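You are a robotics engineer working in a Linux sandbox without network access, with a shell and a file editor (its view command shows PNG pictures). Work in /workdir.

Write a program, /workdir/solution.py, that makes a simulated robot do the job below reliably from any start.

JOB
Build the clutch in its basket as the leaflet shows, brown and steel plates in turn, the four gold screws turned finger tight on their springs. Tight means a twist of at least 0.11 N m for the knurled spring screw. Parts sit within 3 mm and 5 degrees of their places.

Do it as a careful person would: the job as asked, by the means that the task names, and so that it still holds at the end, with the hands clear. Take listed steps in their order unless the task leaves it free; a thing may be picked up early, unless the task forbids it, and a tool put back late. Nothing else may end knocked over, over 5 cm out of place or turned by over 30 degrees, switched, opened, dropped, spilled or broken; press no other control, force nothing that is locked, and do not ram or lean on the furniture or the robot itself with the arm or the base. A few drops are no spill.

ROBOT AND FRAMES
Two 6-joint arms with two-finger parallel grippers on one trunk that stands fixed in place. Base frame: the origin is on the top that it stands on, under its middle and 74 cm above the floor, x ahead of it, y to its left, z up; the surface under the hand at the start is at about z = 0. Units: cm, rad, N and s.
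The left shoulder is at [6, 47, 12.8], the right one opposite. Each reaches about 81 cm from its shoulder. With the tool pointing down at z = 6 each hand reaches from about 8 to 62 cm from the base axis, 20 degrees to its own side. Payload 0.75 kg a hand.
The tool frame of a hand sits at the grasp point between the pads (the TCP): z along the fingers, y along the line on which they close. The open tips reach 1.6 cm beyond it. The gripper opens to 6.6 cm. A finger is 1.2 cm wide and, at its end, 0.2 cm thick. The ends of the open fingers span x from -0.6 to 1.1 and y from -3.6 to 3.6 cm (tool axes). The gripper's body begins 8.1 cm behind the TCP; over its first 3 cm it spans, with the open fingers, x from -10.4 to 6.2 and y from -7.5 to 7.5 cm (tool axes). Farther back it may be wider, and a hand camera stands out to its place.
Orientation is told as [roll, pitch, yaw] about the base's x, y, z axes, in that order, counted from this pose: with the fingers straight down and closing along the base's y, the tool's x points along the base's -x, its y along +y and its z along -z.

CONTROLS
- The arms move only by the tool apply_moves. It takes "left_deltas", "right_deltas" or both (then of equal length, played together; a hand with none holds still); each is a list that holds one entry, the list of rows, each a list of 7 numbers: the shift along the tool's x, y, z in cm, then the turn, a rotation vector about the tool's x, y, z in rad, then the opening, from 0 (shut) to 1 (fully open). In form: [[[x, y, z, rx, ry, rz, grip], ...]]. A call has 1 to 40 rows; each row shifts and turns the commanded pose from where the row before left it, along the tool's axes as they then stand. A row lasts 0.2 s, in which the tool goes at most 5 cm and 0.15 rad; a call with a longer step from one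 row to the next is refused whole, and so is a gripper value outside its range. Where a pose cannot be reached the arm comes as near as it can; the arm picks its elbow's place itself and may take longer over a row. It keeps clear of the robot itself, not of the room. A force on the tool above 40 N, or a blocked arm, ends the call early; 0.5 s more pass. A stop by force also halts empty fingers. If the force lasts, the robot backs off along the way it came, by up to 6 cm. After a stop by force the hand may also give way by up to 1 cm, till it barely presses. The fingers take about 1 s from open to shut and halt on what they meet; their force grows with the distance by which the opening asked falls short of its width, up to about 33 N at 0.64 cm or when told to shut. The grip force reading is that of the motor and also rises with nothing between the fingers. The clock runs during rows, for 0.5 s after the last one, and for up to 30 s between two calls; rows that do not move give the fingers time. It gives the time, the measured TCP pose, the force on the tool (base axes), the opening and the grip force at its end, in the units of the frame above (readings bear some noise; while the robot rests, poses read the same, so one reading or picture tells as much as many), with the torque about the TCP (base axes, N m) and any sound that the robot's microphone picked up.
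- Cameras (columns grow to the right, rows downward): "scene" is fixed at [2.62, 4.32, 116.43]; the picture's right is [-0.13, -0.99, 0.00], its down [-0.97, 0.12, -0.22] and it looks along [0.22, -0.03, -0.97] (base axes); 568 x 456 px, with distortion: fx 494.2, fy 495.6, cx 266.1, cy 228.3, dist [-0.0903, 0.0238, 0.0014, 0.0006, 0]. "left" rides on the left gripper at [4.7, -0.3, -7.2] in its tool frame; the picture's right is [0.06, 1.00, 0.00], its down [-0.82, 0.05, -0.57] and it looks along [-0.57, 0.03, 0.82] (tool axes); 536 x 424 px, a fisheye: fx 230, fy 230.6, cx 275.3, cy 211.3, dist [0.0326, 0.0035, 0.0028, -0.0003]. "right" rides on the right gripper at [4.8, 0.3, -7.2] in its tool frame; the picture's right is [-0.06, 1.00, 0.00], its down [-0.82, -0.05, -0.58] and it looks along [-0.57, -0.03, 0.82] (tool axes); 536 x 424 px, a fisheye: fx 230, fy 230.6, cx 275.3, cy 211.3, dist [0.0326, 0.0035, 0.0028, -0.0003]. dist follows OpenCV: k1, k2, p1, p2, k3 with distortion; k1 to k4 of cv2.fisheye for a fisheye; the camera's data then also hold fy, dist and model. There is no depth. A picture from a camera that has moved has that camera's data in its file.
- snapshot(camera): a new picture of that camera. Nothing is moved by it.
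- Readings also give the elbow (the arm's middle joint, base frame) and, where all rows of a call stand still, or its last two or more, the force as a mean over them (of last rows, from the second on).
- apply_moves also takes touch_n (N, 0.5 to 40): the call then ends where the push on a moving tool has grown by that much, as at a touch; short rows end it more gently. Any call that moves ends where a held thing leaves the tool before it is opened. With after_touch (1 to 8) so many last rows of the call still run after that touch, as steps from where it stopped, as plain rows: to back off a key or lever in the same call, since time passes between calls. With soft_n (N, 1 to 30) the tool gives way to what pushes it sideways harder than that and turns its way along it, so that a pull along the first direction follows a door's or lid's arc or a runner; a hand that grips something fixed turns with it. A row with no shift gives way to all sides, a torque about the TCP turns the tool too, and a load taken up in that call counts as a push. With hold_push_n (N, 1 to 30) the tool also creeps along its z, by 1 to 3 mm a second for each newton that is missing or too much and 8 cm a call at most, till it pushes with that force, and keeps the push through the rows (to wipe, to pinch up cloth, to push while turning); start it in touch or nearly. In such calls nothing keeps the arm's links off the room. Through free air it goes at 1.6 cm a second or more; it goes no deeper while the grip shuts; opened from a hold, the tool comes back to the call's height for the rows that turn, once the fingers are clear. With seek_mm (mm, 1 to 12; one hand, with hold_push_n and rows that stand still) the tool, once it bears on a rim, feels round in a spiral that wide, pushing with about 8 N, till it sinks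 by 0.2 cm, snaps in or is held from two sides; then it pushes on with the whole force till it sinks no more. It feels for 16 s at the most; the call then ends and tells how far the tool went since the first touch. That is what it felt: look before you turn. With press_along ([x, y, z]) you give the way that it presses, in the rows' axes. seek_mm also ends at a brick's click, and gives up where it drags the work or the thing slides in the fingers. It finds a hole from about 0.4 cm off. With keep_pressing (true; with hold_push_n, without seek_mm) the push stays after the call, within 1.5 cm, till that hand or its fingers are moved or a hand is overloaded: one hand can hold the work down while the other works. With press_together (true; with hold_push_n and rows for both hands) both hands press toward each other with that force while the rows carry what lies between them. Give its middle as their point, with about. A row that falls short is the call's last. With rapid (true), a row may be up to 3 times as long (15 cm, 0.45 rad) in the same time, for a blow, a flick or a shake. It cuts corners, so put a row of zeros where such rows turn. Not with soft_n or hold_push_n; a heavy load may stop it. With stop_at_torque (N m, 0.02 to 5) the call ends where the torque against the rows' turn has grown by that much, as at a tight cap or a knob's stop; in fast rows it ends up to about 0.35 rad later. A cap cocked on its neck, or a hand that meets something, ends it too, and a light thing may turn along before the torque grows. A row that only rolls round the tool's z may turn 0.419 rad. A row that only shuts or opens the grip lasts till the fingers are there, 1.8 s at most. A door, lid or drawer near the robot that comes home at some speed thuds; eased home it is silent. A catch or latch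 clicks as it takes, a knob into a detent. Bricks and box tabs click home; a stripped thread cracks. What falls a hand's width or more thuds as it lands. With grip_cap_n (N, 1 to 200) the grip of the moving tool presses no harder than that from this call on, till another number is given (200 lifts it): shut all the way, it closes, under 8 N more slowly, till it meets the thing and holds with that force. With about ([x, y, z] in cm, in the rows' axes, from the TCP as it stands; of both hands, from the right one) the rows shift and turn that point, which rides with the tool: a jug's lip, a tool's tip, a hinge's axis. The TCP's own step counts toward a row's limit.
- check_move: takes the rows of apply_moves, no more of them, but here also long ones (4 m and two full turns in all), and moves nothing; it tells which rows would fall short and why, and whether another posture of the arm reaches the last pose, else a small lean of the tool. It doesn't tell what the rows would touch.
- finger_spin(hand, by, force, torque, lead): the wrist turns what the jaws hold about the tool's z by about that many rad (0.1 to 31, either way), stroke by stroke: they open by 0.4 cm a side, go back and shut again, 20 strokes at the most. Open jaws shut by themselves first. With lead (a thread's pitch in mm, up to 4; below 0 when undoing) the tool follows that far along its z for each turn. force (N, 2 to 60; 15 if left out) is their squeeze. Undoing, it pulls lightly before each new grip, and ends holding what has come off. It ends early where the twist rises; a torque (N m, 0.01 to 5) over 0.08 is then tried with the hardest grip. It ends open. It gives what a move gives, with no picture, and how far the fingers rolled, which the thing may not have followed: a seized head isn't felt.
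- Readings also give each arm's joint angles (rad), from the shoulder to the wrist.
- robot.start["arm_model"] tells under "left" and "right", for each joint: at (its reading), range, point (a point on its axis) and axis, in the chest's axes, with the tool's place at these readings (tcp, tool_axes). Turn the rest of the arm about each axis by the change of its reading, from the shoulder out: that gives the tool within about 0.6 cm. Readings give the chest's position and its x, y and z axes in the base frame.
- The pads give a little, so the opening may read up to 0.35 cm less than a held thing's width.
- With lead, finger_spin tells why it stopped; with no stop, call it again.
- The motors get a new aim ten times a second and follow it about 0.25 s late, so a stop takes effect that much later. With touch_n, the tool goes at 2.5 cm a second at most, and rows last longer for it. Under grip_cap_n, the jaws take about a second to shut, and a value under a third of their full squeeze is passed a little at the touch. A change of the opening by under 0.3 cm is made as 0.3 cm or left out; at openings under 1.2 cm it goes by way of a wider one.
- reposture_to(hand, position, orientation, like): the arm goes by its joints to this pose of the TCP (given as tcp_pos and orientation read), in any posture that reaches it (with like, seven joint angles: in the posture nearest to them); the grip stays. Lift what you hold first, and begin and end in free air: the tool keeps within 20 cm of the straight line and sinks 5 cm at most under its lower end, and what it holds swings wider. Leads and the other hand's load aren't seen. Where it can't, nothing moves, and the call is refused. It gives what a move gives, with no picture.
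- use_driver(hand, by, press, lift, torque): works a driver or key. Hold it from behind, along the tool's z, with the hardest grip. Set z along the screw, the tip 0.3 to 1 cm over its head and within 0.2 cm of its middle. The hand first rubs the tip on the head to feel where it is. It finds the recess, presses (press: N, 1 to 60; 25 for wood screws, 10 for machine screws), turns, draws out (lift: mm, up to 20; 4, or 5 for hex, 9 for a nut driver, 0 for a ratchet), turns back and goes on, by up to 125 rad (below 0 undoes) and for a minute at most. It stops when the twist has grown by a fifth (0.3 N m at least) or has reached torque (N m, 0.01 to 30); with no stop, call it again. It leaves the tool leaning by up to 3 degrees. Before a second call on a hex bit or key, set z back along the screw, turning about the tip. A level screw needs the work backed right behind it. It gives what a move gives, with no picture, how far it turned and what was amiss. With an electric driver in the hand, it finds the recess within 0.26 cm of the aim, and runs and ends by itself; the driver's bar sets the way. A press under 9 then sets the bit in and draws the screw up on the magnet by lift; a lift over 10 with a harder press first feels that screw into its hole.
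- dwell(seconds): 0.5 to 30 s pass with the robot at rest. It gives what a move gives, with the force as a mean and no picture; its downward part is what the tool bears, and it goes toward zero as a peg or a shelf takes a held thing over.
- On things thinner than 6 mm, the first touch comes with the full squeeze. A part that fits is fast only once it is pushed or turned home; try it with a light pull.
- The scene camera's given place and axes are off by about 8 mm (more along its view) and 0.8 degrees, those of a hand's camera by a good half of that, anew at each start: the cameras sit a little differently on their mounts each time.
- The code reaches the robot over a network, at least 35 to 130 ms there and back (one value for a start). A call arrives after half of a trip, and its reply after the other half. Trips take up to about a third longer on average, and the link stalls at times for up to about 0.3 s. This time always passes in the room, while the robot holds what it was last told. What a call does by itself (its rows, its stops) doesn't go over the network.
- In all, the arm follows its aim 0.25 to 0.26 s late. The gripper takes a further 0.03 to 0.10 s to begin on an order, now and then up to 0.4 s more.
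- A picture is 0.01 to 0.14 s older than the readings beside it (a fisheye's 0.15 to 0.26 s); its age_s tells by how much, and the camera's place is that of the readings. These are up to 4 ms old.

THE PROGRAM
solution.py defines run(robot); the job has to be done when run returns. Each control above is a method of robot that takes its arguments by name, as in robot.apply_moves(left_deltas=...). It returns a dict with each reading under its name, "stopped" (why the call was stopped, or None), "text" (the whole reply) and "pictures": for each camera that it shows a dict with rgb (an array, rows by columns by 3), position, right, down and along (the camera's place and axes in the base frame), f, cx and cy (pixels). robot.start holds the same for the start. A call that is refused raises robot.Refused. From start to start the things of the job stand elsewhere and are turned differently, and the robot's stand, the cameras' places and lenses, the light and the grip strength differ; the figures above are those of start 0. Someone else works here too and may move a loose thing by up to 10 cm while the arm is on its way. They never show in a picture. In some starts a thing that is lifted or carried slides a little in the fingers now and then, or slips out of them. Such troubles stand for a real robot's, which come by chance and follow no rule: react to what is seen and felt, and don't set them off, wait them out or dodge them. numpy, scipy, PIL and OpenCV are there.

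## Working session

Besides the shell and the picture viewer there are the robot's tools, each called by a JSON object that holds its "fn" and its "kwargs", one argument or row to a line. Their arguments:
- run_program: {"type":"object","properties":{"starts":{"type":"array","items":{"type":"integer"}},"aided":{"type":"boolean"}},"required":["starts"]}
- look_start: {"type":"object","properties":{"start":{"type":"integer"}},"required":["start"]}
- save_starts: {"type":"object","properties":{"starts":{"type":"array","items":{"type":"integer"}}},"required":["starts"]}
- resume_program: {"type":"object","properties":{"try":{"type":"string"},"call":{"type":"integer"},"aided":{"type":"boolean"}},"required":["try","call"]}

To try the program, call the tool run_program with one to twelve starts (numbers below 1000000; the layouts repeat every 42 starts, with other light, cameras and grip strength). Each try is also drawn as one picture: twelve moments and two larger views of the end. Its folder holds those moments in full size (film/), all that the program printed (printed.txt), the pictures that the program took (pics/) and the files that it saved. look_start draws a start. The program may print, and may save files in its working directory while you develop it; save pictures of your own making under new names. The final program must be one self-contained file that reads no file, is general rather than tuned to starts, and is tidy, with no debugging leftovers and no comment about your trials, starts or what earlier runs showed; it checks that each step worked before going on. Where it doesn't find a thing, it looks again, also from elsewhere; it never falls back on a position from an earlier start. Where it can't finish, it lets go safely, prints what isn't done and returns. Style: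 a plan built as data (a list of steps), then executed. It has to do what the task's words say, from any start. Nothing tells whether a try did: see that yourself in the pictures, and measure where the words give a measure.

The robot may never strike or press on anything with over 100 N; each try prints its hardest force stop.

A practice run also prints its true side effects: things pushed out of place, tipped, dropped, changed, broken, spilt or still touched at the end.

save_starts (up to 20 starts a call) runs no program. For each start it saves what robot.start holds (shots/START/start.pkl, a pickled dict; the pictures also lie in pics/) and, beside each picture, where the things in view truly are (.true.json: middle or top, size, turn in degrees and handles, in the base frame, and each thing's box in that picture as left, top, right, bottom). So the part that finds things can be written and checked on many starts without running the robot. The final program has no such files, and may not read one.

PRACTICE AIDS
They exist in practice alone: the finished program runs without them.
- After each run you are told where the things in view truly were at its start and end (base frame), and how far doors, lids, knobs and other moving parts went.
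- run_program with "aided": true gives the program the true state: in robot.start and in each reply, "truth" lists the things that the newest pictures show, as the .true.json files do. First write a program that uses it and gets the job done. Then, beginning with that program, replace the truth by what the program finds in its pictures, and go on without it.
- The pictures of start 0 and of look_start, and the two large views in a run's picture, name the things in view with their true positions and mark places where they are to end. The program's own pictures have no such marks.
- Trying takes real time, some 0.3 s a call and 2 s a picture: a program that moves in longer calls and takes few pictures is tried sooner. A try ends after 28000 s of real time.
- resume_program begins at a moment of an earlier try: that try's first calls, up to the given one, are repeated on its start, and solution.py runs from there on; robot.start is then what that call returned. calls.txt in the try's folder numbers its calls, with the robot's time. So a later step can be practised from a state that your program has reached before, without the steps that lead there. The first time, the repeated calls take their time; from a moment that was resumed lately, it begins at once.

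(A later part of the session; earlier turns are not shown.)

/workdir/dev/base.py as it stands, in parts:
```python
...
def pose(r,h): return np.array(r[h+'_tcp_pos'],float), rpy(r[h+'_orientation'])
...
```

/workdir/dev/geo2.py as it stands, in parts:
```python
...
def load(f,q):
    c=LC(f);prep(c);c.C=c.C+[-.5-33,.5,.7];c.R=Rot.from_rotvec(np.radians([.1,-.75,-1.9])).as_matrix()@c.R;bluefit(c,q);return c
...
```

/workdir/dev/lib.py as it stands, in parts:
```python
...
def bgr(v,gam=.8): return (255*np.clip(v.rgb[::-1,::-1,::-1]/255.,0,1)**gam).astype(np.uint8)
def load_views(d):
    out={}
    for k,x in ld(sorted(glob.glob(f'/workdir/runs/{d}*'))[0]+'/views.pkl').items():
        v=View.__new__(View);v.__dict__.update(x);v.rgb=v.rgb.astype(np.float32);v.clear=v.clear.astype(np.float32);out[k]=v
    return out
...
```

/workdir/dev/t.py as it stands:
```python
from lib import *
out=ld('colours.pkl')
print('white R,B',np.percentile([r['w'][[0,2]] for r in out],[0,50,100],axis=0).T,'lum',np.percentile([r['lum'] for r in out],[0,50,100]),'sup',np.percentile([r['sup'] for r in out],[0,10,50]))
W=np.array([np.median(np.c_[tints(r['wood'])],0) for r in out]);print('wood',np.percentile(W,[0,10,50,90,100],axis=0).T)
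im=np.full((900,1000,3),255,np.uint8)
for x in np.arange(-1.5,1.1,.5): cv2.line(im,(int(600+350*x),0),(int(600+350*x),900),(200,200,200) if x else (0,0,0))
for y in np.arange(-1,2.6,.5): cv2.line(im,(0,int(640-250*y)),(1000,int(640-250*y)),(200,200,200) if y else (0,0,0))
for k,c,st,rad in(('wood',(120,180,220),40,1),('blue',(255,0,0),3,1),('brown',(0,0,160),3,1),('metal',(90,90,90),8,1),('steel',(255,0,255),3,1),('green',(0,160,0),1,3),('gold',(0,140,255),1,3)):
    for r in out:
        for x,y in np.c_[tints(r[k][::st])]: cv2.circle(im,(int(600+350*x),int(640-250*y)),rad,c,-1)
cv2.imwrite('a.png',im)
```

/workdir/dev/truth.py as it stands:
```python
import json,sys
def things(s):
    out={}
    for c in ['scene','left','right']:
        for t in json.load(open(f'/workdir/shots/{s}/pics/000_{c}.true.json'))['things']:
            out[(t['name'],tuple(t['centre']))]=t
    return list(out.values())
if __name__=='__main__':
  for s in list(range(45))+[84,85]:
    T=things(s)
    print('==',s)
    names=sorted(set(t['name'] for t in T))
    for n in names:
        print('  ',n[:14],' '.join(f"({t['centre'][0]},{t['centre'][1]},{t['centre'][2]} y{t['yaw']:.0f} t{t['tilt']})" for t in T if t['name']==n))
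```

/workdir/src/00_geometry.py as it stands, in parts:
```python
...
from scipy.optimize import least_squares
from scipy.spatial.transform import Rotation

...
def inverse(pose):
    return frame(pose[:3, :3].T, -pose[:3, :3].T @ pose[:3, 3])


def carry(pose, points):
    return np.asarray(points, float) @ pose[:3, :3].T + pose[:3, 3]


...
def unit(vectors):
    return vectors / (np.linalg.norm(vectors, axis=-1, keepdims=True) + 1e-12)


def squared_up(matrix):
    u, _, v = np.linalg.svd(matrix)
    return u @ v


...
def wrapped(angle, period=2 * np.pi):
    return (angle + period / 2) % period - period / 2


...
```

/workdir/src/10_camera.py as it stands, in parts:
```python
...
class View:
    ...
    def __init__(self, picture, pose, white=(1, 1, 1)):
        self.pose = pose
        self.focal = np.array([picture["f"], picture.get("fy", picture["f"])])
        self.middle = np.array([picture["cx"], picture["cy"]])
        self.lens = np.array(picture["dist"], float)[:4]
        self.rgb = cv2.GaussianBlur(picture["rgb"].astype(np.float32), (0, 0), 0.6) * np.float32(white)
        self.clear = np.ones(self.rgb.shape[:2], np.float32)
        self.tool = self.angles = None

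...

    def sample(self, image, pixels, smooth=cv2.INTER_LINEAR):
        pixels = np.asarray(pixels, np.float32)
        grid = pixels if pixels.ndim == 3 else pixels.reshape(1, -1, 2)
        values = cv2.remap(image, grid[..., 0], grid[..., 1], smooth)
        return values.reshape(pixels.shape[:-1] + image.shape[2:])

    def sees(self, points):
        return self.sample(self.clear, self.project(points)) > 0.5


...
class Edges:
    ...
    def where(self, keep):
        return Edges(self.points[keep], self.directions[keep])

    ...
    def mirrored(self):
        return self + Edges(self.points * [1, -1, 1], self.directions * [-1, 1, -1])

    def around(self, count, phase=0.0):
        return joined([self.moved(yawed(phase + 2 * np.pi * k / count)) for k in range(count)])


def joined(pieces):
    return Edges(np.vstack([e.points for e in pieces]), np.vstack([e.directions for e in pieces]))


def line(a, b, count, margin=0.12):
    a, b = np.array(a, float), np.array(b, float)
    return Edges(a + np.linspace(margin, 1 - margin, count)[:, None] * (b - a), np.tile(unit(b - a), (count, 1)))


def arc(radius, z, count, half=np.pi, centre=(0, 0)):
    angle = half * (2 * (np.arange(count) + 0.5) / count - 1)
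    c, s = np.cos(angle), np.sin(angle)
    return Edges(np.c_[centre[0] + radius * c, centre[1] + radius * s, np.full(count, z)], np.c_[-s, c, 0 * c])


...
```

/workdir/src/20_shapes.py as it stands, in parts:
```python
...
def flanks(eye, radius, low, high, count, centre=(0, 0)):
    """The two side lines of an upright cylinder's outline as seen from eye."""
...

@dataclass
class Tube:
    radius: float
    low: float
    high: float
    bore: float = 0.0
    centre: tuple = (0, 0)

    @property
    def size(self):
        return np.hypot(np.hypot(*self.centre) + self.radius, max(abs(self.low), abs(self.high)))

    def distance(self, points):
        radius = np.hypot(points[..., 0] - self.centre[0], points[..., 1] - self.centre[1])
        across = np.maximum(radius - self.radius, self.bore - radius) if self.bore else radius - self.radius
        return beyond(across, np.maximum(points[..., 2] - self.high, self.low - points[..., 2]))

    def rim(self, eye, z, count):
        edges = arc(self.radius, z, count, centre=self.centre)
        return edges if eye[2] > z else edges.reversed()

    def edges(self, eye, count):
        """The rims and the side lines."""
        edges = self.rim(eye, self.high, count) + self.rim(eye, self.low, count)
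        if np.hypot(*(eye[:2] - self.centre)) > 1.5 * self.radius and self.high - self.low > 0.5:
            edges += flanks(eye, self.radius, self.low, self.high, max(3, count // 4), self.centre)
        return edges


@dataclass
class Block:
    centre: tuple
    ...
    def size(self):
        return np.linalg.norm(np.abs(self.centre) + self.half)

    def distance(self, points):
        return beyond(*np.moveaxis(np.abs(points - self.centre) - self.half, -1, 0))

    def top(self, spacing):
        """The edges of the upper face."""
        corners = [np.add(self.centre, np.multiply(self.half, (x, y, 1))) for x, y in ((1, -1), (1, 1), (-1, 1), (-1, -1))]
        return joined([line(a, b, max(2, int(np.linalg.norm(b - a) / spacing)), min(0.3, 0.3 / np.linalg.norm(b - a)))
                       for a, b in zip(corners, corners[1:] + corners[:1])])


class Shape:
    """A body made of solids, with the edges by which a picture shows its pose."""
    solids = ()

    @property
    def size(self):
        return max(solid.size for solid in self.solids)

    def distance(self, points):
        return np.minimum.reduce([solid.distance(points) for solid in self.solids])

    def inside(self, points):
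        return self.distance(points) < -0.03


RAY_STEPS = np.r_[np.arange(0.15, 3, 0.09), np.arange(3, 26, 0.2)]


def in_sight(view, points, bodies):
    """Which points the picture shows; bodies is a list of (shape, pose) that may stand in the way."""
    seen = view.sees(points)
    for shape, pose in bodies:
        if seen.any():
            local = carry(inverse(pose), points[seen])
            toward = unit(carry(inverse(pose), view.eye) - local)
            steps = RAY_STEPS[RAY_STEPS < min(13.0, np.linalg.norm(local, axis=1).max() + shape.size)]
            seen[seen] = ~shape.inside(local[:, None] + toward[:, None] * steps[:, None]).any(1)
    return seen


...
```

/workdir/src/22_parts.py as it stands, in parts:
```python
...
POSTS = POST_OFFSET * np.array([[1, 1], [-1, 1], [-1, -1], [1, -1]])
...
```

```bash
cd /workdir; for f in x3.py x4.py x5.py x6.py x7.py; do echo "#### $f"; cat dev/$f; done; ls runs; du -sh runs shots; df -h /workdir | tail -1
```

```text
#### x3.py
def run(robot):
    import os;print(os.getcwd(),os.path.exists('/workdir/NOTES.md'))
    try: body(robot)
    finally: dump()
def body(robot):
    arms,clutch=setup(robot,('right','left'),8)
    W=truth_to_world(robot,clutch);T0=robot.start['truth'];L,R=arms['left'],arms['right']
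    br=sorted(truths(BROWN,T0),key=lambda t:t['centre']);st=sorted(truths(STEEL,T0),key=lambda t:-t['centre'][1])
    for n,(a,kind,t) in enumerate([(L,BROWN,br[0]),(R,STEEL,st[0]),(L,BROWN,br[1]),(R,STEEL,st[1]),(L,BROWN,br[2])]):
        pose=tpose(t,W);pose=pose@yawed(-heading(pose)+wrapped(np.radians(t['yaw']+90),2*np.pi/kind.folds))
        if kind is BROWN: rel=grip_pose((0,5.315,-.15),hand_axes(0));wide=3.4;place=np.eye(4)
        else: rel=grip_pose((-4.915,0,-.1),hand_axes(np.pi/2));wide=2.6;place=np.eye(4)
        name=f'ring{n}'
        held=pick(a,kind,pose,rel,wide,name)
        goto(a,clutch@shift(0,0,10.2)@inverse(held),11)
        a.move(clutch@shift(0,0,7.6)@inverse(held),.15,3,1)
        held,c=align(a,kind,held,clutch,shift(0,0,7.4),name)
        f0=force(a)
        a.follow(a.line_to(c@shift(0,0,6.5)@inverse(held)),.3,2)
        print(' down',six(difference(c@shift(0,0,6.5),a.tool@held)),force(a)-f0)
        align(a,kind,held,clutch,shift(0,0,6.5),name+'d',1);print(' ',tshow(kind,W,clutch))
        a.set_opening(a.opening+.7);a.send([np.zeros(6)]*2)
        a.move(shift(0,0,6)@a.tool,1,1,1.5);a.set_opening(6.6);keep(name+'_end',a.look());print(' END',tshow(kind,W,clutch))
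        park(a)
#### x4.py
def run(robot):
    try: body(robot)
    finally: dump()
def body(robot):
    arms,clutch,W,T0=load_state('/workdir/runs/010_start0/end.pkl',robot);L,R=arms['left'],arms['right']
    a=R;kind=LIFTER;pose=tpose(truths(kind,T0)[0],W);pose=shift(*pose[:3,3])
    rel=grip_pose((0,0,2.45),hand_axes(np.pi/2,.14))
    held=pick(a,kind,pose,rel,3.2,'lifter')
    goto(a,clutch@shift(0,0,7.5)@inverse(held),13)
    held,c=align(a,kind,held,clutch,shift(0,0,6.2),'lifter')
    descend(a,c@shift(0,0,5.2)@inverse(held));align(a,kind,held,clutch,shift(0,0,5.2),'lifterd',1);print(' ',tshow(kind,W,clutch))
    a.set_opening(a.opening+.7);a.send([np.zeros(6)]*2)
    rise(a,6);a.set_opening(6.6);keep('lifter_end',a.look());print(' END',tshow(kind,W,clutch));park(a)
    a=L;kind=PRESSURE_PLATE;pose=tpose(truths(kind,T0)[0],W);pose=pose@yawed(wrapped(heading(pose),np.pi/2)-heading(pose))
    rel=grip_pose((0,0,1.4),hand_axes(-np.pi/2,.12))
    held=pick(a,kind,pose,rel,4.4,'press')
    goto(a,clutch@shift(0,0,10)@inverse(held),12)
    held,c=align(a,kind,held,clutch,shift(0,0,9.5),'press')
    descend(a,c@shift(0,0,8.3)@inverse(held));align(a,kind,held,clutch,shift(0,0,8.3),'pressd',1);print(' ',tshow(kind,W,clutch))
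    descend(a,c@shift(0,0,6.3)@inverse(held));align(a,kind,held,clutch,shift(0,0,6.3),'presse',1);print(' ',tshow(kind,W,clutch))
    a.set_opening(a.opening+.7);a.send([np.zeros(6)]*2)
    rise(a,5);a.set_opening(6.6);keep('press_end',a.look());print(' END',tshow(kind,W,clutch));park(a)
    kind=SPRING
    for n,t in enumerate(sorted(truths(kind,T0),key=lambda t:t['centre'][1])):
        a=R if n<2 else L
        pose=shift(*tpose(t,W)[:3,3]);post=POSTS[[3,2,0,1][n]];name=f'spring{n}'
        rel=grip_pose((0,0,1.4),hand_axes(a.bearing(pose[:3,3]),.15))
        held=pick(a,kind,pose,rel,3.4,name,15)
        az=np.arctan2(*-post[::-1]);az=a.bearing(clutch[:3,3])+wrapped(az-a.bearing(clutch[:3,3]),np.pi)
        tool=clutch@shift(*post,10)@yawed(az-a.bearing(pose[:3,3]))@inverse(held);turn=yawed(az-a.bearing(pose[:3,3]))
        goto(a,tool,12)
        held,c=align(a,kind,held,clutch,shift(*post,9.5)@turn,name,3)
        descend(a,c@shift(*post,7.6)@turn@inverse(held));align(a,kind,held,clutch,shift(*post,7.6)@turn,name+'d',1);print(' ',tshow(kind,W,clutch))
        a.set_opening(a.opening+.7);a.send([np.zeros(6)]*2)
        rise(a,3);a.set_opening(6.6);keep(name+'_end',a.look());print(' END',tshow(kind,W,clutch))
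        if n%2: park(a)
    save_state('end.pkl',(arms,clutch,W,T0))
#### x5.py
def run(robot):
    try: body(robot)
    finally: dump()
def say(a,tag): print(' ',tag,a.reply['stopped'],'|',a.reply['text'][:330].replace('\n',' '))
def tall(kind,W):
    return ' '.join(f"({(W@shift(*t['centre']))[:3,3]} y{t['yaw']:.0f} t{t['tilt']})" for t in truths(kind))
def body(robot):
    arms,clutch,W,T0=load_state('/workdir/runs/012_start0/end.pkl',robot);L,R=arms['left'],arms['right'];kind=SCREW
    sc=sorted(truths(kind,T0),key=lambda t:-t['centre'][1])
    for n,(g,a,t,post) in enumerate([(L,R,sc[0],POSTS[3]),(R,L,sc[1],POSTS[1])]):
        name=f'screw{n}';pose=frame(DOWN,tpose(t,W)[:3,3]);d=1 if g is R else -1
        rel=inverse(pose)@grip_pose(pose[:3,3]+.25*Z,hand_axes(g.bearing(pose[:3,3]),.0 if n else .2))
        held=pick(g,kind,pose,rel,3.0,name)
        rise(g,10)
        best=None
        for M in [(x,y,z) for x in(18,24,42) for y in(-14,-7,0,7,14) for z in(18,24)]:
          for az in d*np.pi/2+np.array([-.6,-.3,0,.3,.6]):
            for roll in np.arange(4)*np.pi/2:
              G=hand_axes(az,np.pi/2)@rot(Z*roll);ax=hand_axes(az,np.pi/2)[:,2];G=turn_onto(G@held[:3,2],ax)@G;G=frame(G,M-G@held[:3,3]);q=g.solve(G)
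              if q is None: continue
              for r2 in(np.pi/2,-np.pi/2):
                A=hand_axes(az+np.pi,np.pi/2)@rot(Z*(r2-roll));p=a.solve(grip_pose(np.array(M)+3*ax,A))
                if p is None: continue
                cost=sum(u[3]**2+.3*u[5]**2+8*max(0,.9-u[4])+8*max(0,u[2]-2.2) for u in(q,p))
                if best is None or cost<best[0]: best=(cost,G,A,M,az,q,p)
        _,want,axes=best[:3];print(best[3:])
        g.swing(g.solve(want));g.move(want,.3,2)
        v=keep(name+'_shown',g.look());f=fitpart(v,kind,g.tool@held,[.1,.1,.1,.02,.02,.02],(4,2,1.5));v.fit=f.pose;print(' shown',six(difference(g.tool@held,f.pose)),f.support,g.angles)
        held=inverse(g.tool)@f.pose;P=g.tool@held
        def take(P,back): return grip_pose(carry(P,(0,0,.45+back)),turn_onto(axes[:,2],-P[:3,2])@axes)
        a.set_opening(3.6);a.swing(a.solve(take(P,6)));a.move(take(P,3),.3,3)
        for back in (.95,0):
            v=keep(name+f'_meet{back}',a.look());f=fitpart(v,kind,P,[.4,.4,.4,.02,.02,.02],(12,8,5,3,2,1.5));v.fit=f.pose
            print(' meet',six(difference(P,f.pose)),f.support,f.spread[:3]*10,a.angles);P=f.pose
            a.move(take(P,back),.1,4,.7);print(' at',six(difference(take(P,back),a.tool)))
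        close(a);print(' width',a.opening,a.reply[a.side+'_gripper_force']);held=inverse(a.tool)@P
        g.set_opening(2.5);g.send([np.zeros(6)]*2);g.move(g.tool@shift(0,0,-4),1,1,1.5)
        v=keep(name+'_taken',a.look());f=fitpart(v,kind,a.tool@held,[.2,.2,.2,.05,.05,.05]);v.fit=f.pose;print(' taken',six(difference(a.tool@held,f.pose)),f.support,f.spread);held=inverse(a.tool)@f.pose
        print(' in hand',held[:3,3],held[:3,2])
        v=keep(name+'_other',g.look());f=fitpart(v,kind,a.tool@held,[.4,.4,.4,.05,.05,.05],(12,8,5,3,2,1.5));v.fit=f.pose;print(' other',six(difference(a.tool@held,f.pose)),f.support)
        g.move(g.tool@shift(0,0,-5),1,1,3);park(g)
        az=np.arctan2(*-post[::-1]);az=a.bearing(clutch[:3,3])+wrapped(az-a.bearing(clutch[:3,3]),np.pi)
        spin=yawed(heading(frame(hand_axes(az))@held))
        place=lambda z:shift(*post,z)@spin
        a.swing(a.solve(frame(hand_axes(az),(20,d*20,20))))
        goto(a,clutch@place(11.2)@inverse(held),12)
        held,c=align(a,kind,held,clutch,place(10.6),name,5)
        descend(a,c@place(10.1)@inverse(held));align(a,kind,held,clutch,place(10.1),name+'d',1);print(' ',tshow(kind,W,clutch))
        seek(a,3,6);align(a,kind,held,clutch,place(10.1),name+'e',1);print(' ',tshow(kind,W,clutch))
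        for k in range(3):
            t0=a.tool;a.note(robot.finger_spin(hand=a.side,by=25,torque=.16,lead=1.0));say(a,'spin');print(six(difference(t0,a.tool)))
            keep(name+f'_spun{k}',a.look());print(' ',tshow(kind,W,clutch),a.opening)
        a.aim=a.angles+a.sag;rise(a,3);a.set_opening(6.6);keep(name+'_end',a.look());print(' END',tshow(kind,W,clutch));park(a)
#### x6.py
def run(robot):
    try: body(robot)
    finally: dump()
def roll(a,by,step=.4,pause=0,**kw):
    n=int(np.ceil(abs(by)/step));st=a.send([np.r_[0,0,0,0,0,by/n]]*n+[np.zeros(6)]*pause,**kw)
    a.aim=a.aim+np.r_[0,0,0,0,0,by*np.sign(a.linkage.axes[5]@a.linkage.rest_tool[:3,2])]
    if st: a.aim=a.angles+a.sag
    return st
def body(robot):
    arms,clutch,W,T0=load_state('/workdir/runs/014_start0/s65.pkl',robot);a=arms['right'];post=POSTS[3]
    def tq(): return np.array(a.reply['right_torque'])
    def tr():
        keep(f'v{len(VIEWS)}',a.look());return tshow(SCREW,W,clutch)
    a.note(robot.dwell(seconds=.5));print(a.angles,a.opening,tr())
    a.set_opening(2.8);a.send([np.zeros(6)]*2);print('released',tr())
    z=9.88
    for k in range(11):
        roll(a,-2.6-a.angles[5]);t_back=tq()
        c=fitclutch(a.look(),clutch).pose
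        ax=turn_onto(a.tool[:3,2],-c[:3,2])@a.tool[:3,:3]
        goal=frame(ax,carry(c,(*post,z+.4)))@shift(-.08,0,-TIP[2]);a.move(goal,.08,5,.7);e=difference(goal,a.tool)[:3]*10
        close(a,20);w=a.opening;T=[];t0=a.tool
        for j in range(4):
            st=roll(a,1.3);T.append((float(tq()[2]),round(float(a.aim[5]-a.angles[5])*1e3)))
        print(k,'err',e,'w',w,a.opening,'back',t_back[2],T,'moved',(a.tool[:3,3]-t0[:3,3])*10,tr(),st,a.reply.get('sound'))
        z=(inverse(clutch)@tpose(min(truths(SCREW),key=lambda t:-t['centre'][2]),W))[2,3]
        a.set_opening(2.6);a.send([np.zeros(6)])
    save_state('end.pkl',(arms,clutch,W,T0))
#### x7.py
def run(robot):
    try: body(robot)
    finally: dump()
def roll(a,by,step=.4,pause=0,**kw):
    n=int(np.ceil(abs(by)/step));q=a.angles[5];st=a.send([np.r_[0,0,0,0,0,by/n]]*n+[np.zeros(6)]*pause,**kw)
    a.aim=a.aim+np.r_[0,0,0,0,0,by]
    if st: a.aim=a.angles+a.sag
    return round(float(np.degrees(a.angles[5]-q))),(st or '')[27:60]
def body(robot):
    arms,clutch,W,T0=load_state('/workdir/runs/015_start0/s120.pkl',robot);a=arms['right'];post=POSTS[3]
    def tq(): return float(a.reply['right_torque'][2])
    def yaw():
        a.look();return max(truths(SCREW),key=lambda t:t['centre'][2])['yaw']
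    a.note(robot.dwell(seconds=.5));z=9.28;c=fitclutch(a.look(),clutch).pose
    def grip(cap,h=.35,x=.32):
        a.set_opening(2.8,grip_cap_n=200);a.send([np.zeros(6)]);roll(a,-.5-a.angles[5])
        ax=turn_onto(a.tool[:3,2],-c[:3,2])@a.tool[:3,:3]
        goal=frame(ax,carry(c,(*post,z+h)))@shift(-x,0,-TIP[2]);a.move(goal,.1,8,.7);close(a,cap)
    a.set_opening(2.8)
    for lim in(.02,.04,.06,.1): print('free',lim,roll(a,.6,.15,stop_at_torque=lim),roll(a,-.6,.15,stop_at_torque=lim))
    for cap,step,h,lim in[(8,.1,.35,5),(16,.1,.35,5),(200,.1,.35,5),(200,.4,.35,5),(200,.03,.35,5),(200,.1,-.2,5),(200,.1,.35,.06),(200,.1,.35,.1),(200,.1,.35,.14),(200,.1,.35,.18),(200,.1,.35,.24)]:
        grip(cap,h);y0=yaw();w=a.opening;t0=a.tool;r=roll(a,1.15,step,stop_at_torque=lim);T=tq();y1=yaw()
        d=difference(a.tool@shift(.32,0,1.2),t0@shift(.32,0,1.2))[:3]*10;w1=a.opening
        grip(200,-.2);roll(a,-np.radians(20-y1)-.05,.1)
        print(cap,step,h,lim,'yaw',y0,y1,'rolled',r,'tq',T,'w',w,w1,'slid',d)
002_start1
005_start0
006_start0
007_start0
007_start15
007_start21
008_start0
009_start0
010_start0
011_start0
012_start0
013_start0
014_start0
015_start0
016_start0
017_start0
836M	runs
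144M	shots
/dev/vda        252G  2.5G   79G   3% /
```

```bash
cd /workdir; python - <<'E'
s=open('src/10_camera.py').read()
old=s[s.index("    def sample(self"):s.index("    def sees(self")]
new='''    def sample(self, image, pixels, smooth=cv2.INTER_LINEAR):
        flat = np.asarray(pixels, np.float32).reshape(-1, 2)
        grid = np.zeros((len(flat) // 256 + 1, 256, 2), np.float32)
        grid.reshape(-1, 2)[:len(flat)] = flat
        values = cv2.remap(image, grid, None, smooth).reshape((-1,) + image.shape[2:])
        return values[:len(flat)].reshape(np.shape(pixels)[:-1] + image.shape[2:])

'''
open('src/10_camera.py','w').write(s.replace(old,new))
E
cd dev; time python colours.py; python t.py
```

```text
18 left none
19 left none
27 right none
29 right none
31 left none
37 left none
37 right none
41 right none
white R,B [[0.929 1.014 1.087]
 [0.879 0.954 1.039]] lum [ 98.344 151.018 212.65 ] sup [0.808 0.878 0.926]
wood [[0.202 0.21  0.222 0.233 0.242]
 [0.311 0.323 0.343 0.363 0.372]]
real	0m36.786s
user	0m36.570s
sys	0m0.334s
```

View /workdir/dev/a.png

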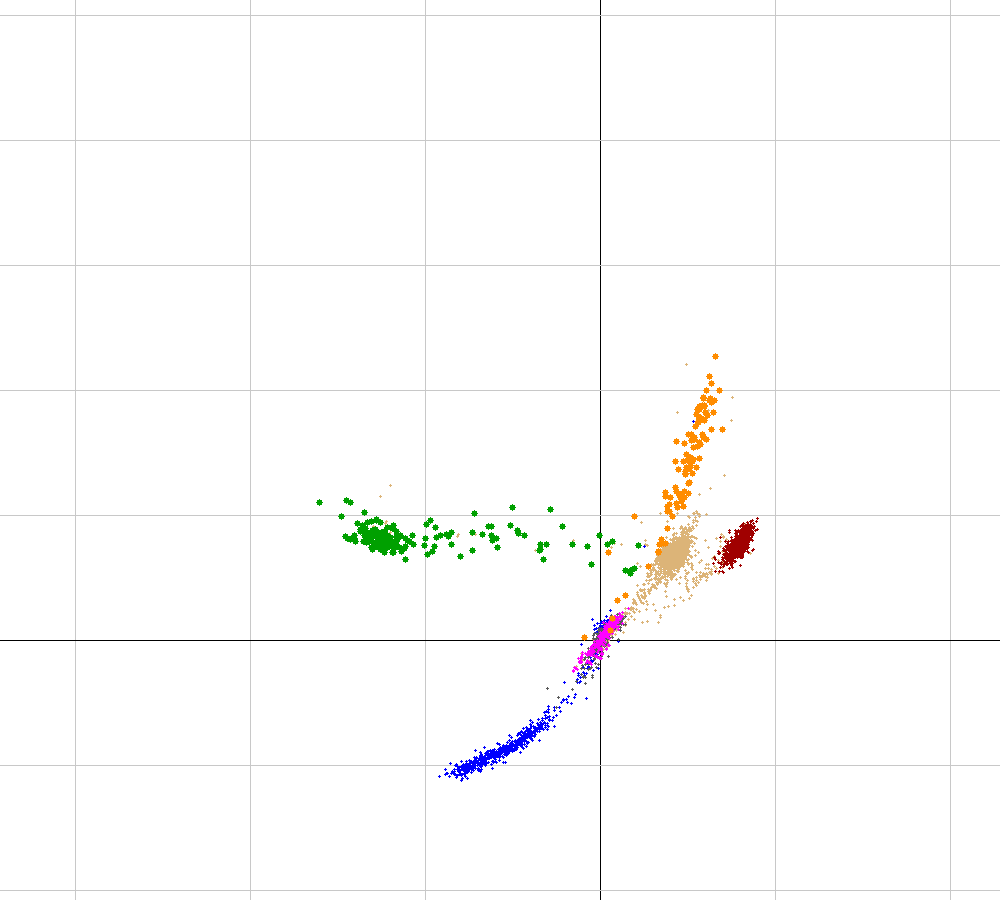

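```bash
cd /workdir/dev; cat view.py; python - <<'E'
from lib import *
V=load_views('014');print(list(V))
V2=load_views('012');print(list(V2))
V3=load_views('010');print(list(V3))
V4=load_views('008');print(list(V4))
ims=[bgr(V3[k]) for k in('ring0_pre','ring1_pre','ring1_al0')]+[bgr(V2[k]) for k in('lifter_pre','press_pre','spring0_pre')]+[bgr(V[k]) for k in ('screw0_pre','screw0_meet0.95','screw0_al0')]
cv2.imwrite('a.png',np.vstack([np.hstack(ims[i:i+3]) for i in(0,3,6)]))
E
```

```text
import pickle,sys,cv2,numpy as np
def mont(ims,cols,out='/workdir/dev/a.png',scale=1,maxw=1700,maxh=1300):
    ims=[np.ascontiguousarray(i) for i in ims if i.size]
    ims=[cv2.resize(i,None,fx=scale,fy=scale,interpolation=cv2.INTER_CUBIC if scale>1 else cv2.INTER_AREA) if scale!=1 else i for i in ims]
    h=max(i.shape[0] for i in ims);w=max(i.shape[1] for i in ims)
    ims=[cv2.copyMakeBorder(i,0,h-i.shape[0],0,w-i.shape[1],0) for i in ims]
    while len(ims)%cols: ims.append(np.zeros_like(ims[0]))
    im=np.vstack([np.hstack(ims[i:i+cols]) for i in range(0,len(ims),cols)])
    k=min(maxw/im.shape[1],maxh/im.shape[0])
    if k<1: im=cv2.resize(im,None,fx=k,fy=k,interpolation=cv2.INTER_AREA)
    cv2.imwrite(out,im)
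def ld(f): return pickle.load(open(f,'rb'))
['screw0_pre', 'screw0_held', 'screw0_shown', 'screw0_meet0.95', 'screw0_meet0', 'screw0_taken', 'screw0_other', 'screw0_al0', 'screw0_al1', 'screw0_al2', 'screw0_al3', 'screw0_al4', 'screw0d_al0', 'screw0e_al0', 'screw0_spun0', 'screw0_spun1', 'screw0_spun2', 'screw0_end', 'screw1_pre', 'screw1_held', 'screw1_shown', 'screw1_meet0.95', 'screw1_meet0', 'screw1_taken', 'screw1_other', 'screw1_al0', 'screw1_al1', 'screw1_al2', 'screw1_al3', 'screw1_al4', 'screw1d_al0', 'screw1e_al0', 'screw1_spun0', 'screw1_spun1', 'screw1_spun2']
['lifter_pre', 'lifter_held', 'lifter_al0', 'lifter_al1', 'lifter_al2', 'lifter_al3', 'lifter_al4', 'lifterd_al0', 'lifter_end', 'press_pre', 'press_held', 'press_al0', 'press_al1', 'press_al2', 'press_al3', 'pressd_al0', 'presse_al0', 'press_end', 'spring0_pre', 'spring0_held', 'spring0_al0', 'spring0_al1', 'spring0_al2', 'spring0d_al0', 'spring0_end', 'spring1_pre', 'spring1_held', 'spring1_al0', 'spring1_al1', 'spring1d_al0', 'spring1_end']
['ring0_pre', 'ring0_held', 'ring0_al0', 'ring0d_al0', 'ring0_end', 'ring1_pre', 'ring1_held', 'ring1_al0', 'ring1_al1', 'ring1_al2', 'ring1_al3', 'ring1_al4', 'ring1d_al0', 'ring1_end', 'ring2_pre', 'ring2_held', 'ring2_al0', 'ring2_al1', 'ring2d_al0', 'ring2_end', 'ring3_pre', 'ring3_held', 'ring3_al0', 'ring3_al1', 'ring3_al2', 'ring3_al3', 'ring3d_al0', 'ring3_end', 'ring4_pre', 'ring4_held', 'ring4_al0', 'ring4_al1', 'ring4_al2', 'ring4_al3', 'ring4_al4', 'ring4d_al0', 'ring4_end']
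['screw0', 'screw1', 'screw2', 'screw3', 'lifter0', 'lifter1', 'lifter3', 'spring0', 'spring1', 'spring2', 'rack0', 'rack1', 'rack2', 'steel0', 'steel2', 'steel3', 'press0', 'press2', 'press3', 'brown0', 'brown2', 'leaf0', 'leaf1', 'hand00', 'hand01', 'hand10', 'hand11', 'hand20', 'hand21', 'hand30', 'hand31']
```

View /workdir/dev/a.png

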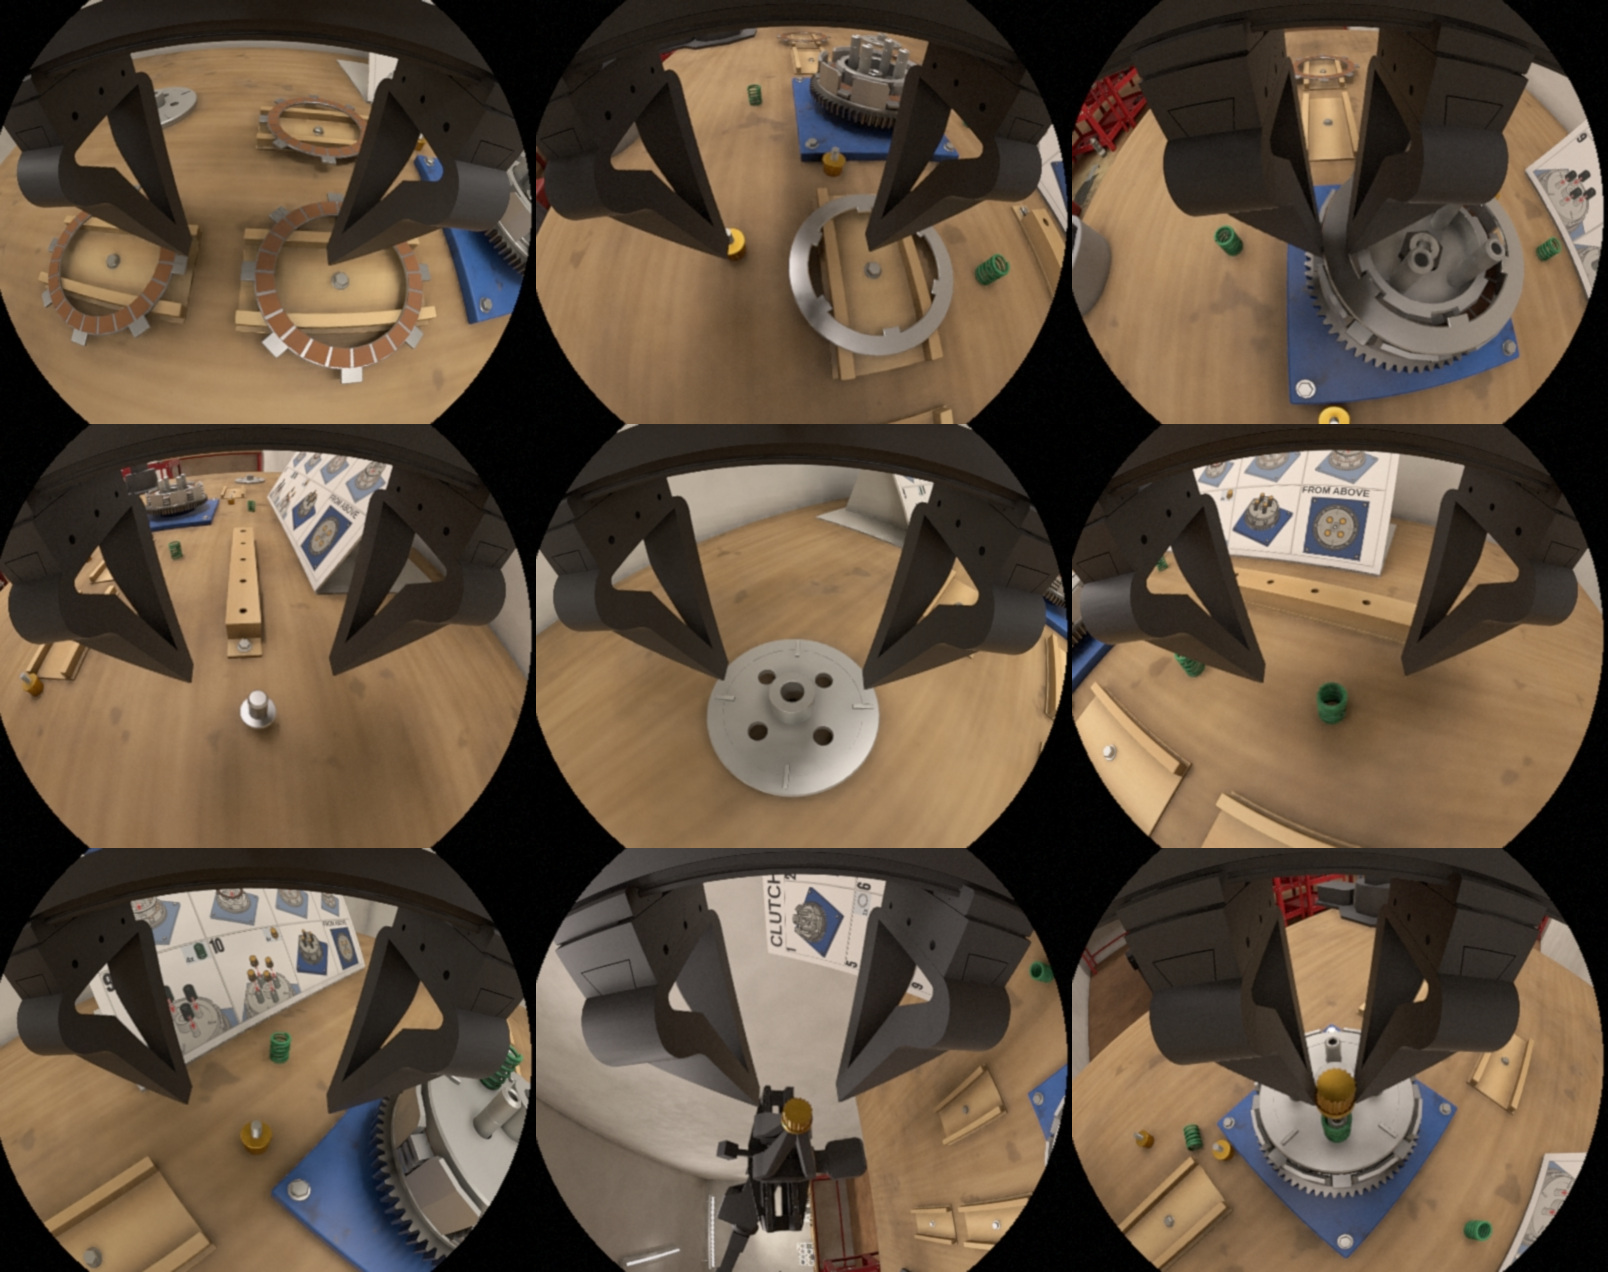

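View /workdir/start0/pics/000_scene.png

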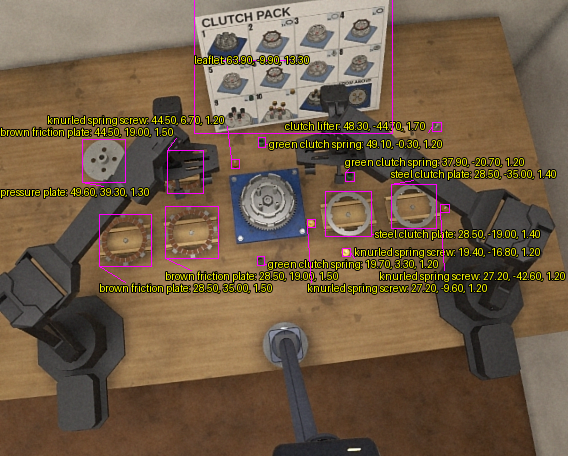

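```bash
cd /workdir; cp -r src /workdir/dev/src_old; python - <<'E'
import re
s=open('src/20_shapes.py').read()
s=s.replace('''@dataclass
class Block:''','''@dataclass
class Lugs(Tube):
    """Pieces of a tube, set evenly round its axis; half is half the width of one."""
    folds: int = 1
    phase: float = 0.0
    half: float = 0.5

    def distance(self, points):
        angle = wrapped(np.arctan2(points[..., 1], points[..., 0]) - self.phase, 2 * np.pi / self.folds)
        return np.maximum(super().distance(points), np.hypot(points[..., 0], points[..., 1]) * np.abs(angle) - self.half)


@dataclass
class Block:''')
s=s.replace('''        return np.linalg.norm(np.abs(self.centre) + self.half)
''','''        return np.linalg.norm(np.abs(self.centre) + self.half)

    @property
    def high(self):
        return self.centre[2] + self.half[2]
''')
s=s.replace('''class Shape:
    """A body made of solids, with the edges by which a picture shows its pose."""
    solids = ()

    @property
    def size(self):
        return max(solid.size for solid in self.solids)
''','''@dataclass
class Balls:
    centres: np.ndarray
    radii: np.ndarray

    def __add__(self, other):
        return Balls(np.vstack([self.centres, other.centres]), np.r_[self.radii, other.radii])

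    @classmethod
    def at(cls, centres, radius=0.0):
        return cls(np.array(centres, float).reshape(-1, 3), np.full(np.size(centres) // 3, float(radius)))

    @property
    def size(self):
        return np.max(np.linalg.norm(self.centres, axis=1) + self.radii)

    def moved(self, pose):
        return Balls(carry(pose, self.centres), self.radii)

    def distance(self, points):
        return (cdist(points.reshape(-1, 3), self.centres) - self.radii).min(1).reshape(points.shape[:-1])


class Shape:
    """A body made of solids, with the edges by which a picture shows its pose."""
    solids = ()

    def __init__(self, *solids):
        self.solids = solids or self.solids
        self.size = max(solid.size for solid in self.solids)
''')
s=s.replace('''RAY_STEPS =''','''@dataclass(eq=False)
class Thing:
    shape: Shape
    pose: np.ndarray

    @property
    def core(self):
        return carry(self.pose, self.shape.core)

    def distance(self, points):
        return self.shape.distance(carry(inverse(self.pose), points))


RAY_STEPS =''')
old=s[s.index("def in_sight"):]
s=s.replace(old,'''def in_sight(view, points, things):
    """Which points the picture shows, with these things in the way."""
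    seen = view.sees(points)
    for thing in things:
        local, eye = carry(inverse(thing.pose), points), carry(inverse(thing.pose), view.eye)
        toward = unit(eye - local)
        nearest = np.maximum(-(local * toward).sum(1), 0)
        doubtful = seen & (np.linalg.norm(local + toward * nearest[:, None], axis=1) < thing.shape.size)
        if doubtful.any():
            steps = RAY_STEPS[RAY_STEPS < min(nearest[doubtful].max() + thing.shape.size, np.linalg.norm(eye - local, axis=1).min())]
            seen[doubtful] = ~thing.shape.inside(local[doubtful, None] + toward[doubtful, None] * steps[:, None]).any(1)
    return seen


def outline_of(shape, others=(), groups=slice(None)):
    def outline(view, pose):
        things = [Thing(shape, pose), *others]
        return [(edges.where(in_sight(view, carry(pose, edges.points), things)), judge)
                for edges, judge in shape.edges(carry(inverse(pose), view.eye))[groups]]
    return outline
''')
s=s.replace("np.arange(3, 26, 0.2)","np.arange(3, 16, 0.2), np.arange(16, 50, 0.8)")
open('src/20_shapes.py','w').write(s)

s=open('src/00_geometry.py').read()
s=s.replace("from scipy.spatial.transform","from scipy.spatial.distance import cdist\nfrom scipy.spatial.transform")
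open('src/00_geometry.py','w').write(s)

s=open('src/10_camera.py').read()
s=s.replace('''        self.rgb = cv2.GaussianBlur(picture["rgb"].astype(np.float32), (0, 0), 0.6) * np.float32(white)
''','''        self.rgb = cv2.GaussianBlur(np.minimum(picture["rgb"] * np.float32(white), np.float32(255 * min(white))), (0, 0), 0.6)
''')
open('src/10_camera.py','w').write(s)
E
cat > src/15_colours.py <<'E'
# ---------------------------------------------------------------- colours (each from 0 to 1)

def ramp(value, low, high):
    return np.clip((value - low) / (high - low), 0, 1)


def tints(rgb):
    """Logarithms of red over green and of green over blue; both are zero for bare metal."""
    logs = np.log(np.maximum(rgb, 0) + 6)
    return logs[..., 0] - logs[..., 1], logs[..., 1] - logs[..., 2]


def brown(rgb):
    red, yellow = tints(rgb)
    return ramp(red - 0.45 * yellow, 0.12, 0.18) * ramp(yellow, 0.1, 0.2)


def gold(rgb):
    red, yellow = tints(rgb)
    return ramp(yellow - red, 0.2, 0.34) * ramp(red, -0.08, 0.02)


def green(rgb):
    red, yellow = tints(rgb)
    return ramp(red, 0.08, -0.2) * ramp(yellow, 0.05, 0.2)


def grey(rgb):
    red, yellow = tints(rgb)
    return ramp(np.abs(red + yellow), 0.42, 0.22) * ramp(np.abs(red - yellow), 0.3, 0.18) * ramp(rgb[..., 1], 30, 55)


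def blueness(rgb):
    return (rgb[..., 2] - rgb[..., 0]) / (rgb[..., 2] + rgb[..., 0] + 10)


def blue_inside(inner, outer):
    return ramp(blueness(inner) - blueness(outer), 0.1, 0.22)


def grey_inside(inner, outer):
    return ramp(grey(inner) - grey(outer), 0.2, 0.6)


def darker_inside(inner, outer):
    return ramp(outer.sum(-1) / (inner.sum(-1) + 1), 1.15, 1.5)
E
cat > src/25_clutch.py <<'E'
# ---------------------------------------------------------------- the clutch and what stands round it

POST_TOP, POST_RADIUS = 9.05, 0.56
BASE_HALF, BASE_TOP, BASKET_TOP, HUB_TOP, HUB_FLANGE, SHAFT_TOP = 8.48, 1.2, 6.8, 6.3, 4.7, 5.67


class Clutch(Shape):
    """The empty basket and hub on their blue base; the origin is on the table under the middle."""
    CELL, HALF = 0.05, 9.0
    solids = (
        Block((0, 0, BASE_TOP / 2), (BASE_HALF, BASE_HALF, BASE_TOP / 2)), Lugs(10.95, 0, 1.75, 9.9, folds=4, phase=np.pi / 4),
        Tube(7.1, 0, 2.6), Tube(6.07, 0, 4.2), Tube(5.38, 0, HUB_FLANGE), Tube(1.3, 0, 5.27), Tube(0.88, 0, SHAFT_TOP),
        Lugs(6.07, 0, BASKET_TOP, 5.6, folds=8, phase=np.pi / 8, half=1.55),
        Tube(3.73, 0, HUB_TOP, 3.34), Lugs(4.06, 0, HUB_TOP, 3.4, folds=6, half=1.34),
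        *(Tube(POST_RADIUS, 0, POST_TOP, centre=post) for post in POSTS))
    base = line((BASE_HALF, -BASE_HALF, BASE_TOP), (BASE_HALF, BASE_HALF, BASE_TOP), 24, 0.03).around(4)
    holes = arc(0.285, POST_TOP, 12, centre=POSTS[0]).around(4)
    details = joined([
        arc(0.604, 1.36, 10, centre=(7.38, 7.38)).around(4),
        arc(0.55, 8.96, 14, centre=POSTS[0]).around(4),
        line((6.011, 0.985, BASKET_TOP), (5.624, 2.329, BASKET_TOP), 4).mirrored().around(8),
        arc(3.34, HUB_TOP, 40),
        arc(3.73, HUB_TOP, 3, 0.12).around(6, np.pi / 6),
        line((4.058, 0, HUB_TOP), (3.846, 1.334, HUB_TOP), 3, 0.2).mirrored().around(6),
        arc(5.38, HUB_FLANGE, 40),
        arc(0.883, SHAFT_TOP, 14),
        line((1.39, 0, 5.27), (0.695, 1.204, 5.27), 3, 0.2).around(6)])
    bare_metal = (arc(3.55, HUB_TOP, 40) + arc(5.85, BASKET_TOP, 3, 0.14).around(8, np.pi / 8) + arc(4.8, HUB_FLANGE, 40)).points

    def __init__(self):
        super().__init__()
        ticks = np.arange(-self.HALF, self.HALF + self.CELL / 2, self.CELL)
        tops = [solid.high * (solid.distance(lattice(ticks, ticks, [solid.high - 0.1])[:, :, 0]) < 0) for solid in self.solids]
        self.relief = ndimage.grey_erosion(np.max(tops, 0), size=3)

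    def inside(self, points):
        cells = np.clip(np.rint((points[..., :2] + self.HALF) / self.CELL).astype(int), 0, len(self.relief) - 1)
        return points[..., 2] < self.relief[cells[..., 0], cells[..., 1]] - 0.02

    def edges(self, eye):
        sides = joined([flanks(eye, POST_RADIUS, 6.0, 8.6, 5, centre) for centre in POSTS])
        return [(self.base, blue_inside), (self.holes, darker_inside), (self.details + sides, None)]


class Rest(Shape):
    """Two wooden rails on a board, on which a plate is laid out."""
    rails = [Block((x, 0, 0.65), (0.39, 6.42, 0.65)) for x in (-2.72, 2.72)]
    solids = (*rails, Block((0, 0, 0.15), (3.3, 6.42, 0.15)), Tube(0.6, 0, 0.85))

    def edges(self, eye):
        return [(joined([rail.top(0.6) for rail in self.rails]), None)]


class Rack(Shape):
    """A wooden bar with five holes."""
    solids = bar, foot = Block((0, 0, 1.1), (1.425, 10.59, 1.1)), Block((0, 0, 0.4), (1.425, 12.43, 0.4))
    holes = joined([arc(0.35, bar.high, 6, centre=(0, 4.534 * k)) for k in range(-2, 3)])

    def edges(self, eye):
        return [(self.bar.top(0.6), None), (self.holes, darker_inside)]


class Leaflet(Shape):
    """It leans back on its stand; the origin is in the middle of its lower edge."""
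    HALF, BACK, TOP = 21.0, 14.7, 26.3
    solids = (Block((9.65, 0, TOP / 2), (9.65, HALF, TOP / 2)),)
    border = line((0, HALF, 0.15), (0, -HALF, 0.15), 40, 0.02) + line((0, -HALF, 0), (BACK, -HALF, TOP), 24, 0.03).mirrored()

    def distance(self, points):
        return np.maximum(super().distance(points), points @ unit(np.array([-self.TOP, 0, self.BACK])))

    def edges(self, eye):
        return [(self.border, grey_inside)]


CLUTCH, REST, RACK, LEAFLET = Clutch(), Rest(), Rack(), Leaflet()
MAST, ARM_FOOT = Shape(Tube(4.5, 0, 120)), Shape(Tube(10.2, 0, 2.5), Tube(7.5, 0, 16))
E
python - <<'E'
s=open('/workdir/src/00_geometry.py').read()
s=s.replace('''def squared_up''','''def lattice(xs, ys, zs):
    return np.stack(np.meshgrid(xs, ys, zs, indexing="ij"), -1).astype(float)


def squared_up''')
open('/workdir/src/00_geometry.py','w').write(s)
E
cd dev; python - <<'E'
import pickle,numpy as np
st=pickle.load(open('../shots/0/start.pkl','rb'));m=st['arm_model']['left']
for k in m: print(k,np.round(np.array(m[k],float),3).tolist())
print([k for k in st])
E
```

```text
at [0.883, 0.195, 0.0, 1.13, 0.002, 1.836, 0.879]
range [[-3.054, 3.054], [-1.815, 1.222], [0.0, 0.0], [0.035, 3.107], [-3.054, 3.054], [-1.833, 2.199], [-3.054, 3.054]]
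point [[6.0, 47.0, -4.8], [6.0, 47.0, 0.0], [6.0, 47.0, 0.0], [13.4, 37.99, 28.28], [25.72, 23.0, 33.15], [31.88, 15.51, 35.58], [31.74, 15.66, 25.11]]
axis [[0.0, 0.0, -1.0], [0.773, 0.635, 0.0], [0.0, 0.0, 0.0], [0.773, 0.635, 0.0], [-0.616, 0.749, -0.243], [0.773, 0.635, -0.002], [0.013, -0.014, 1.0]]
slides [0.0, 0.0, 0.0, 0.0, 0.0, 0.0, 0.0]
tcp [31.62, 15.79, 15.61]
tool_axes [[-1.0, 0.004, 0.013], [0.004, 1.0, 0.014], [-0.012, 0.014, -1.0]]
['stopped', 'text', 't', 'left_tcp_pos', 'left_orientation', 'left_force', 'left_torque', 'left_grip_width', 'left_gripper_force', 'left_joint angles', 'left_elbow', 'right_tcp_pos', 'right_orientation', 'right_force', 'right_torque', 'right_grip_width', 'right_gripper_force', 'right_joint angles', 'right_elbow', 'chest position', 'chest axes', 'pictures', 'arm_model']
```

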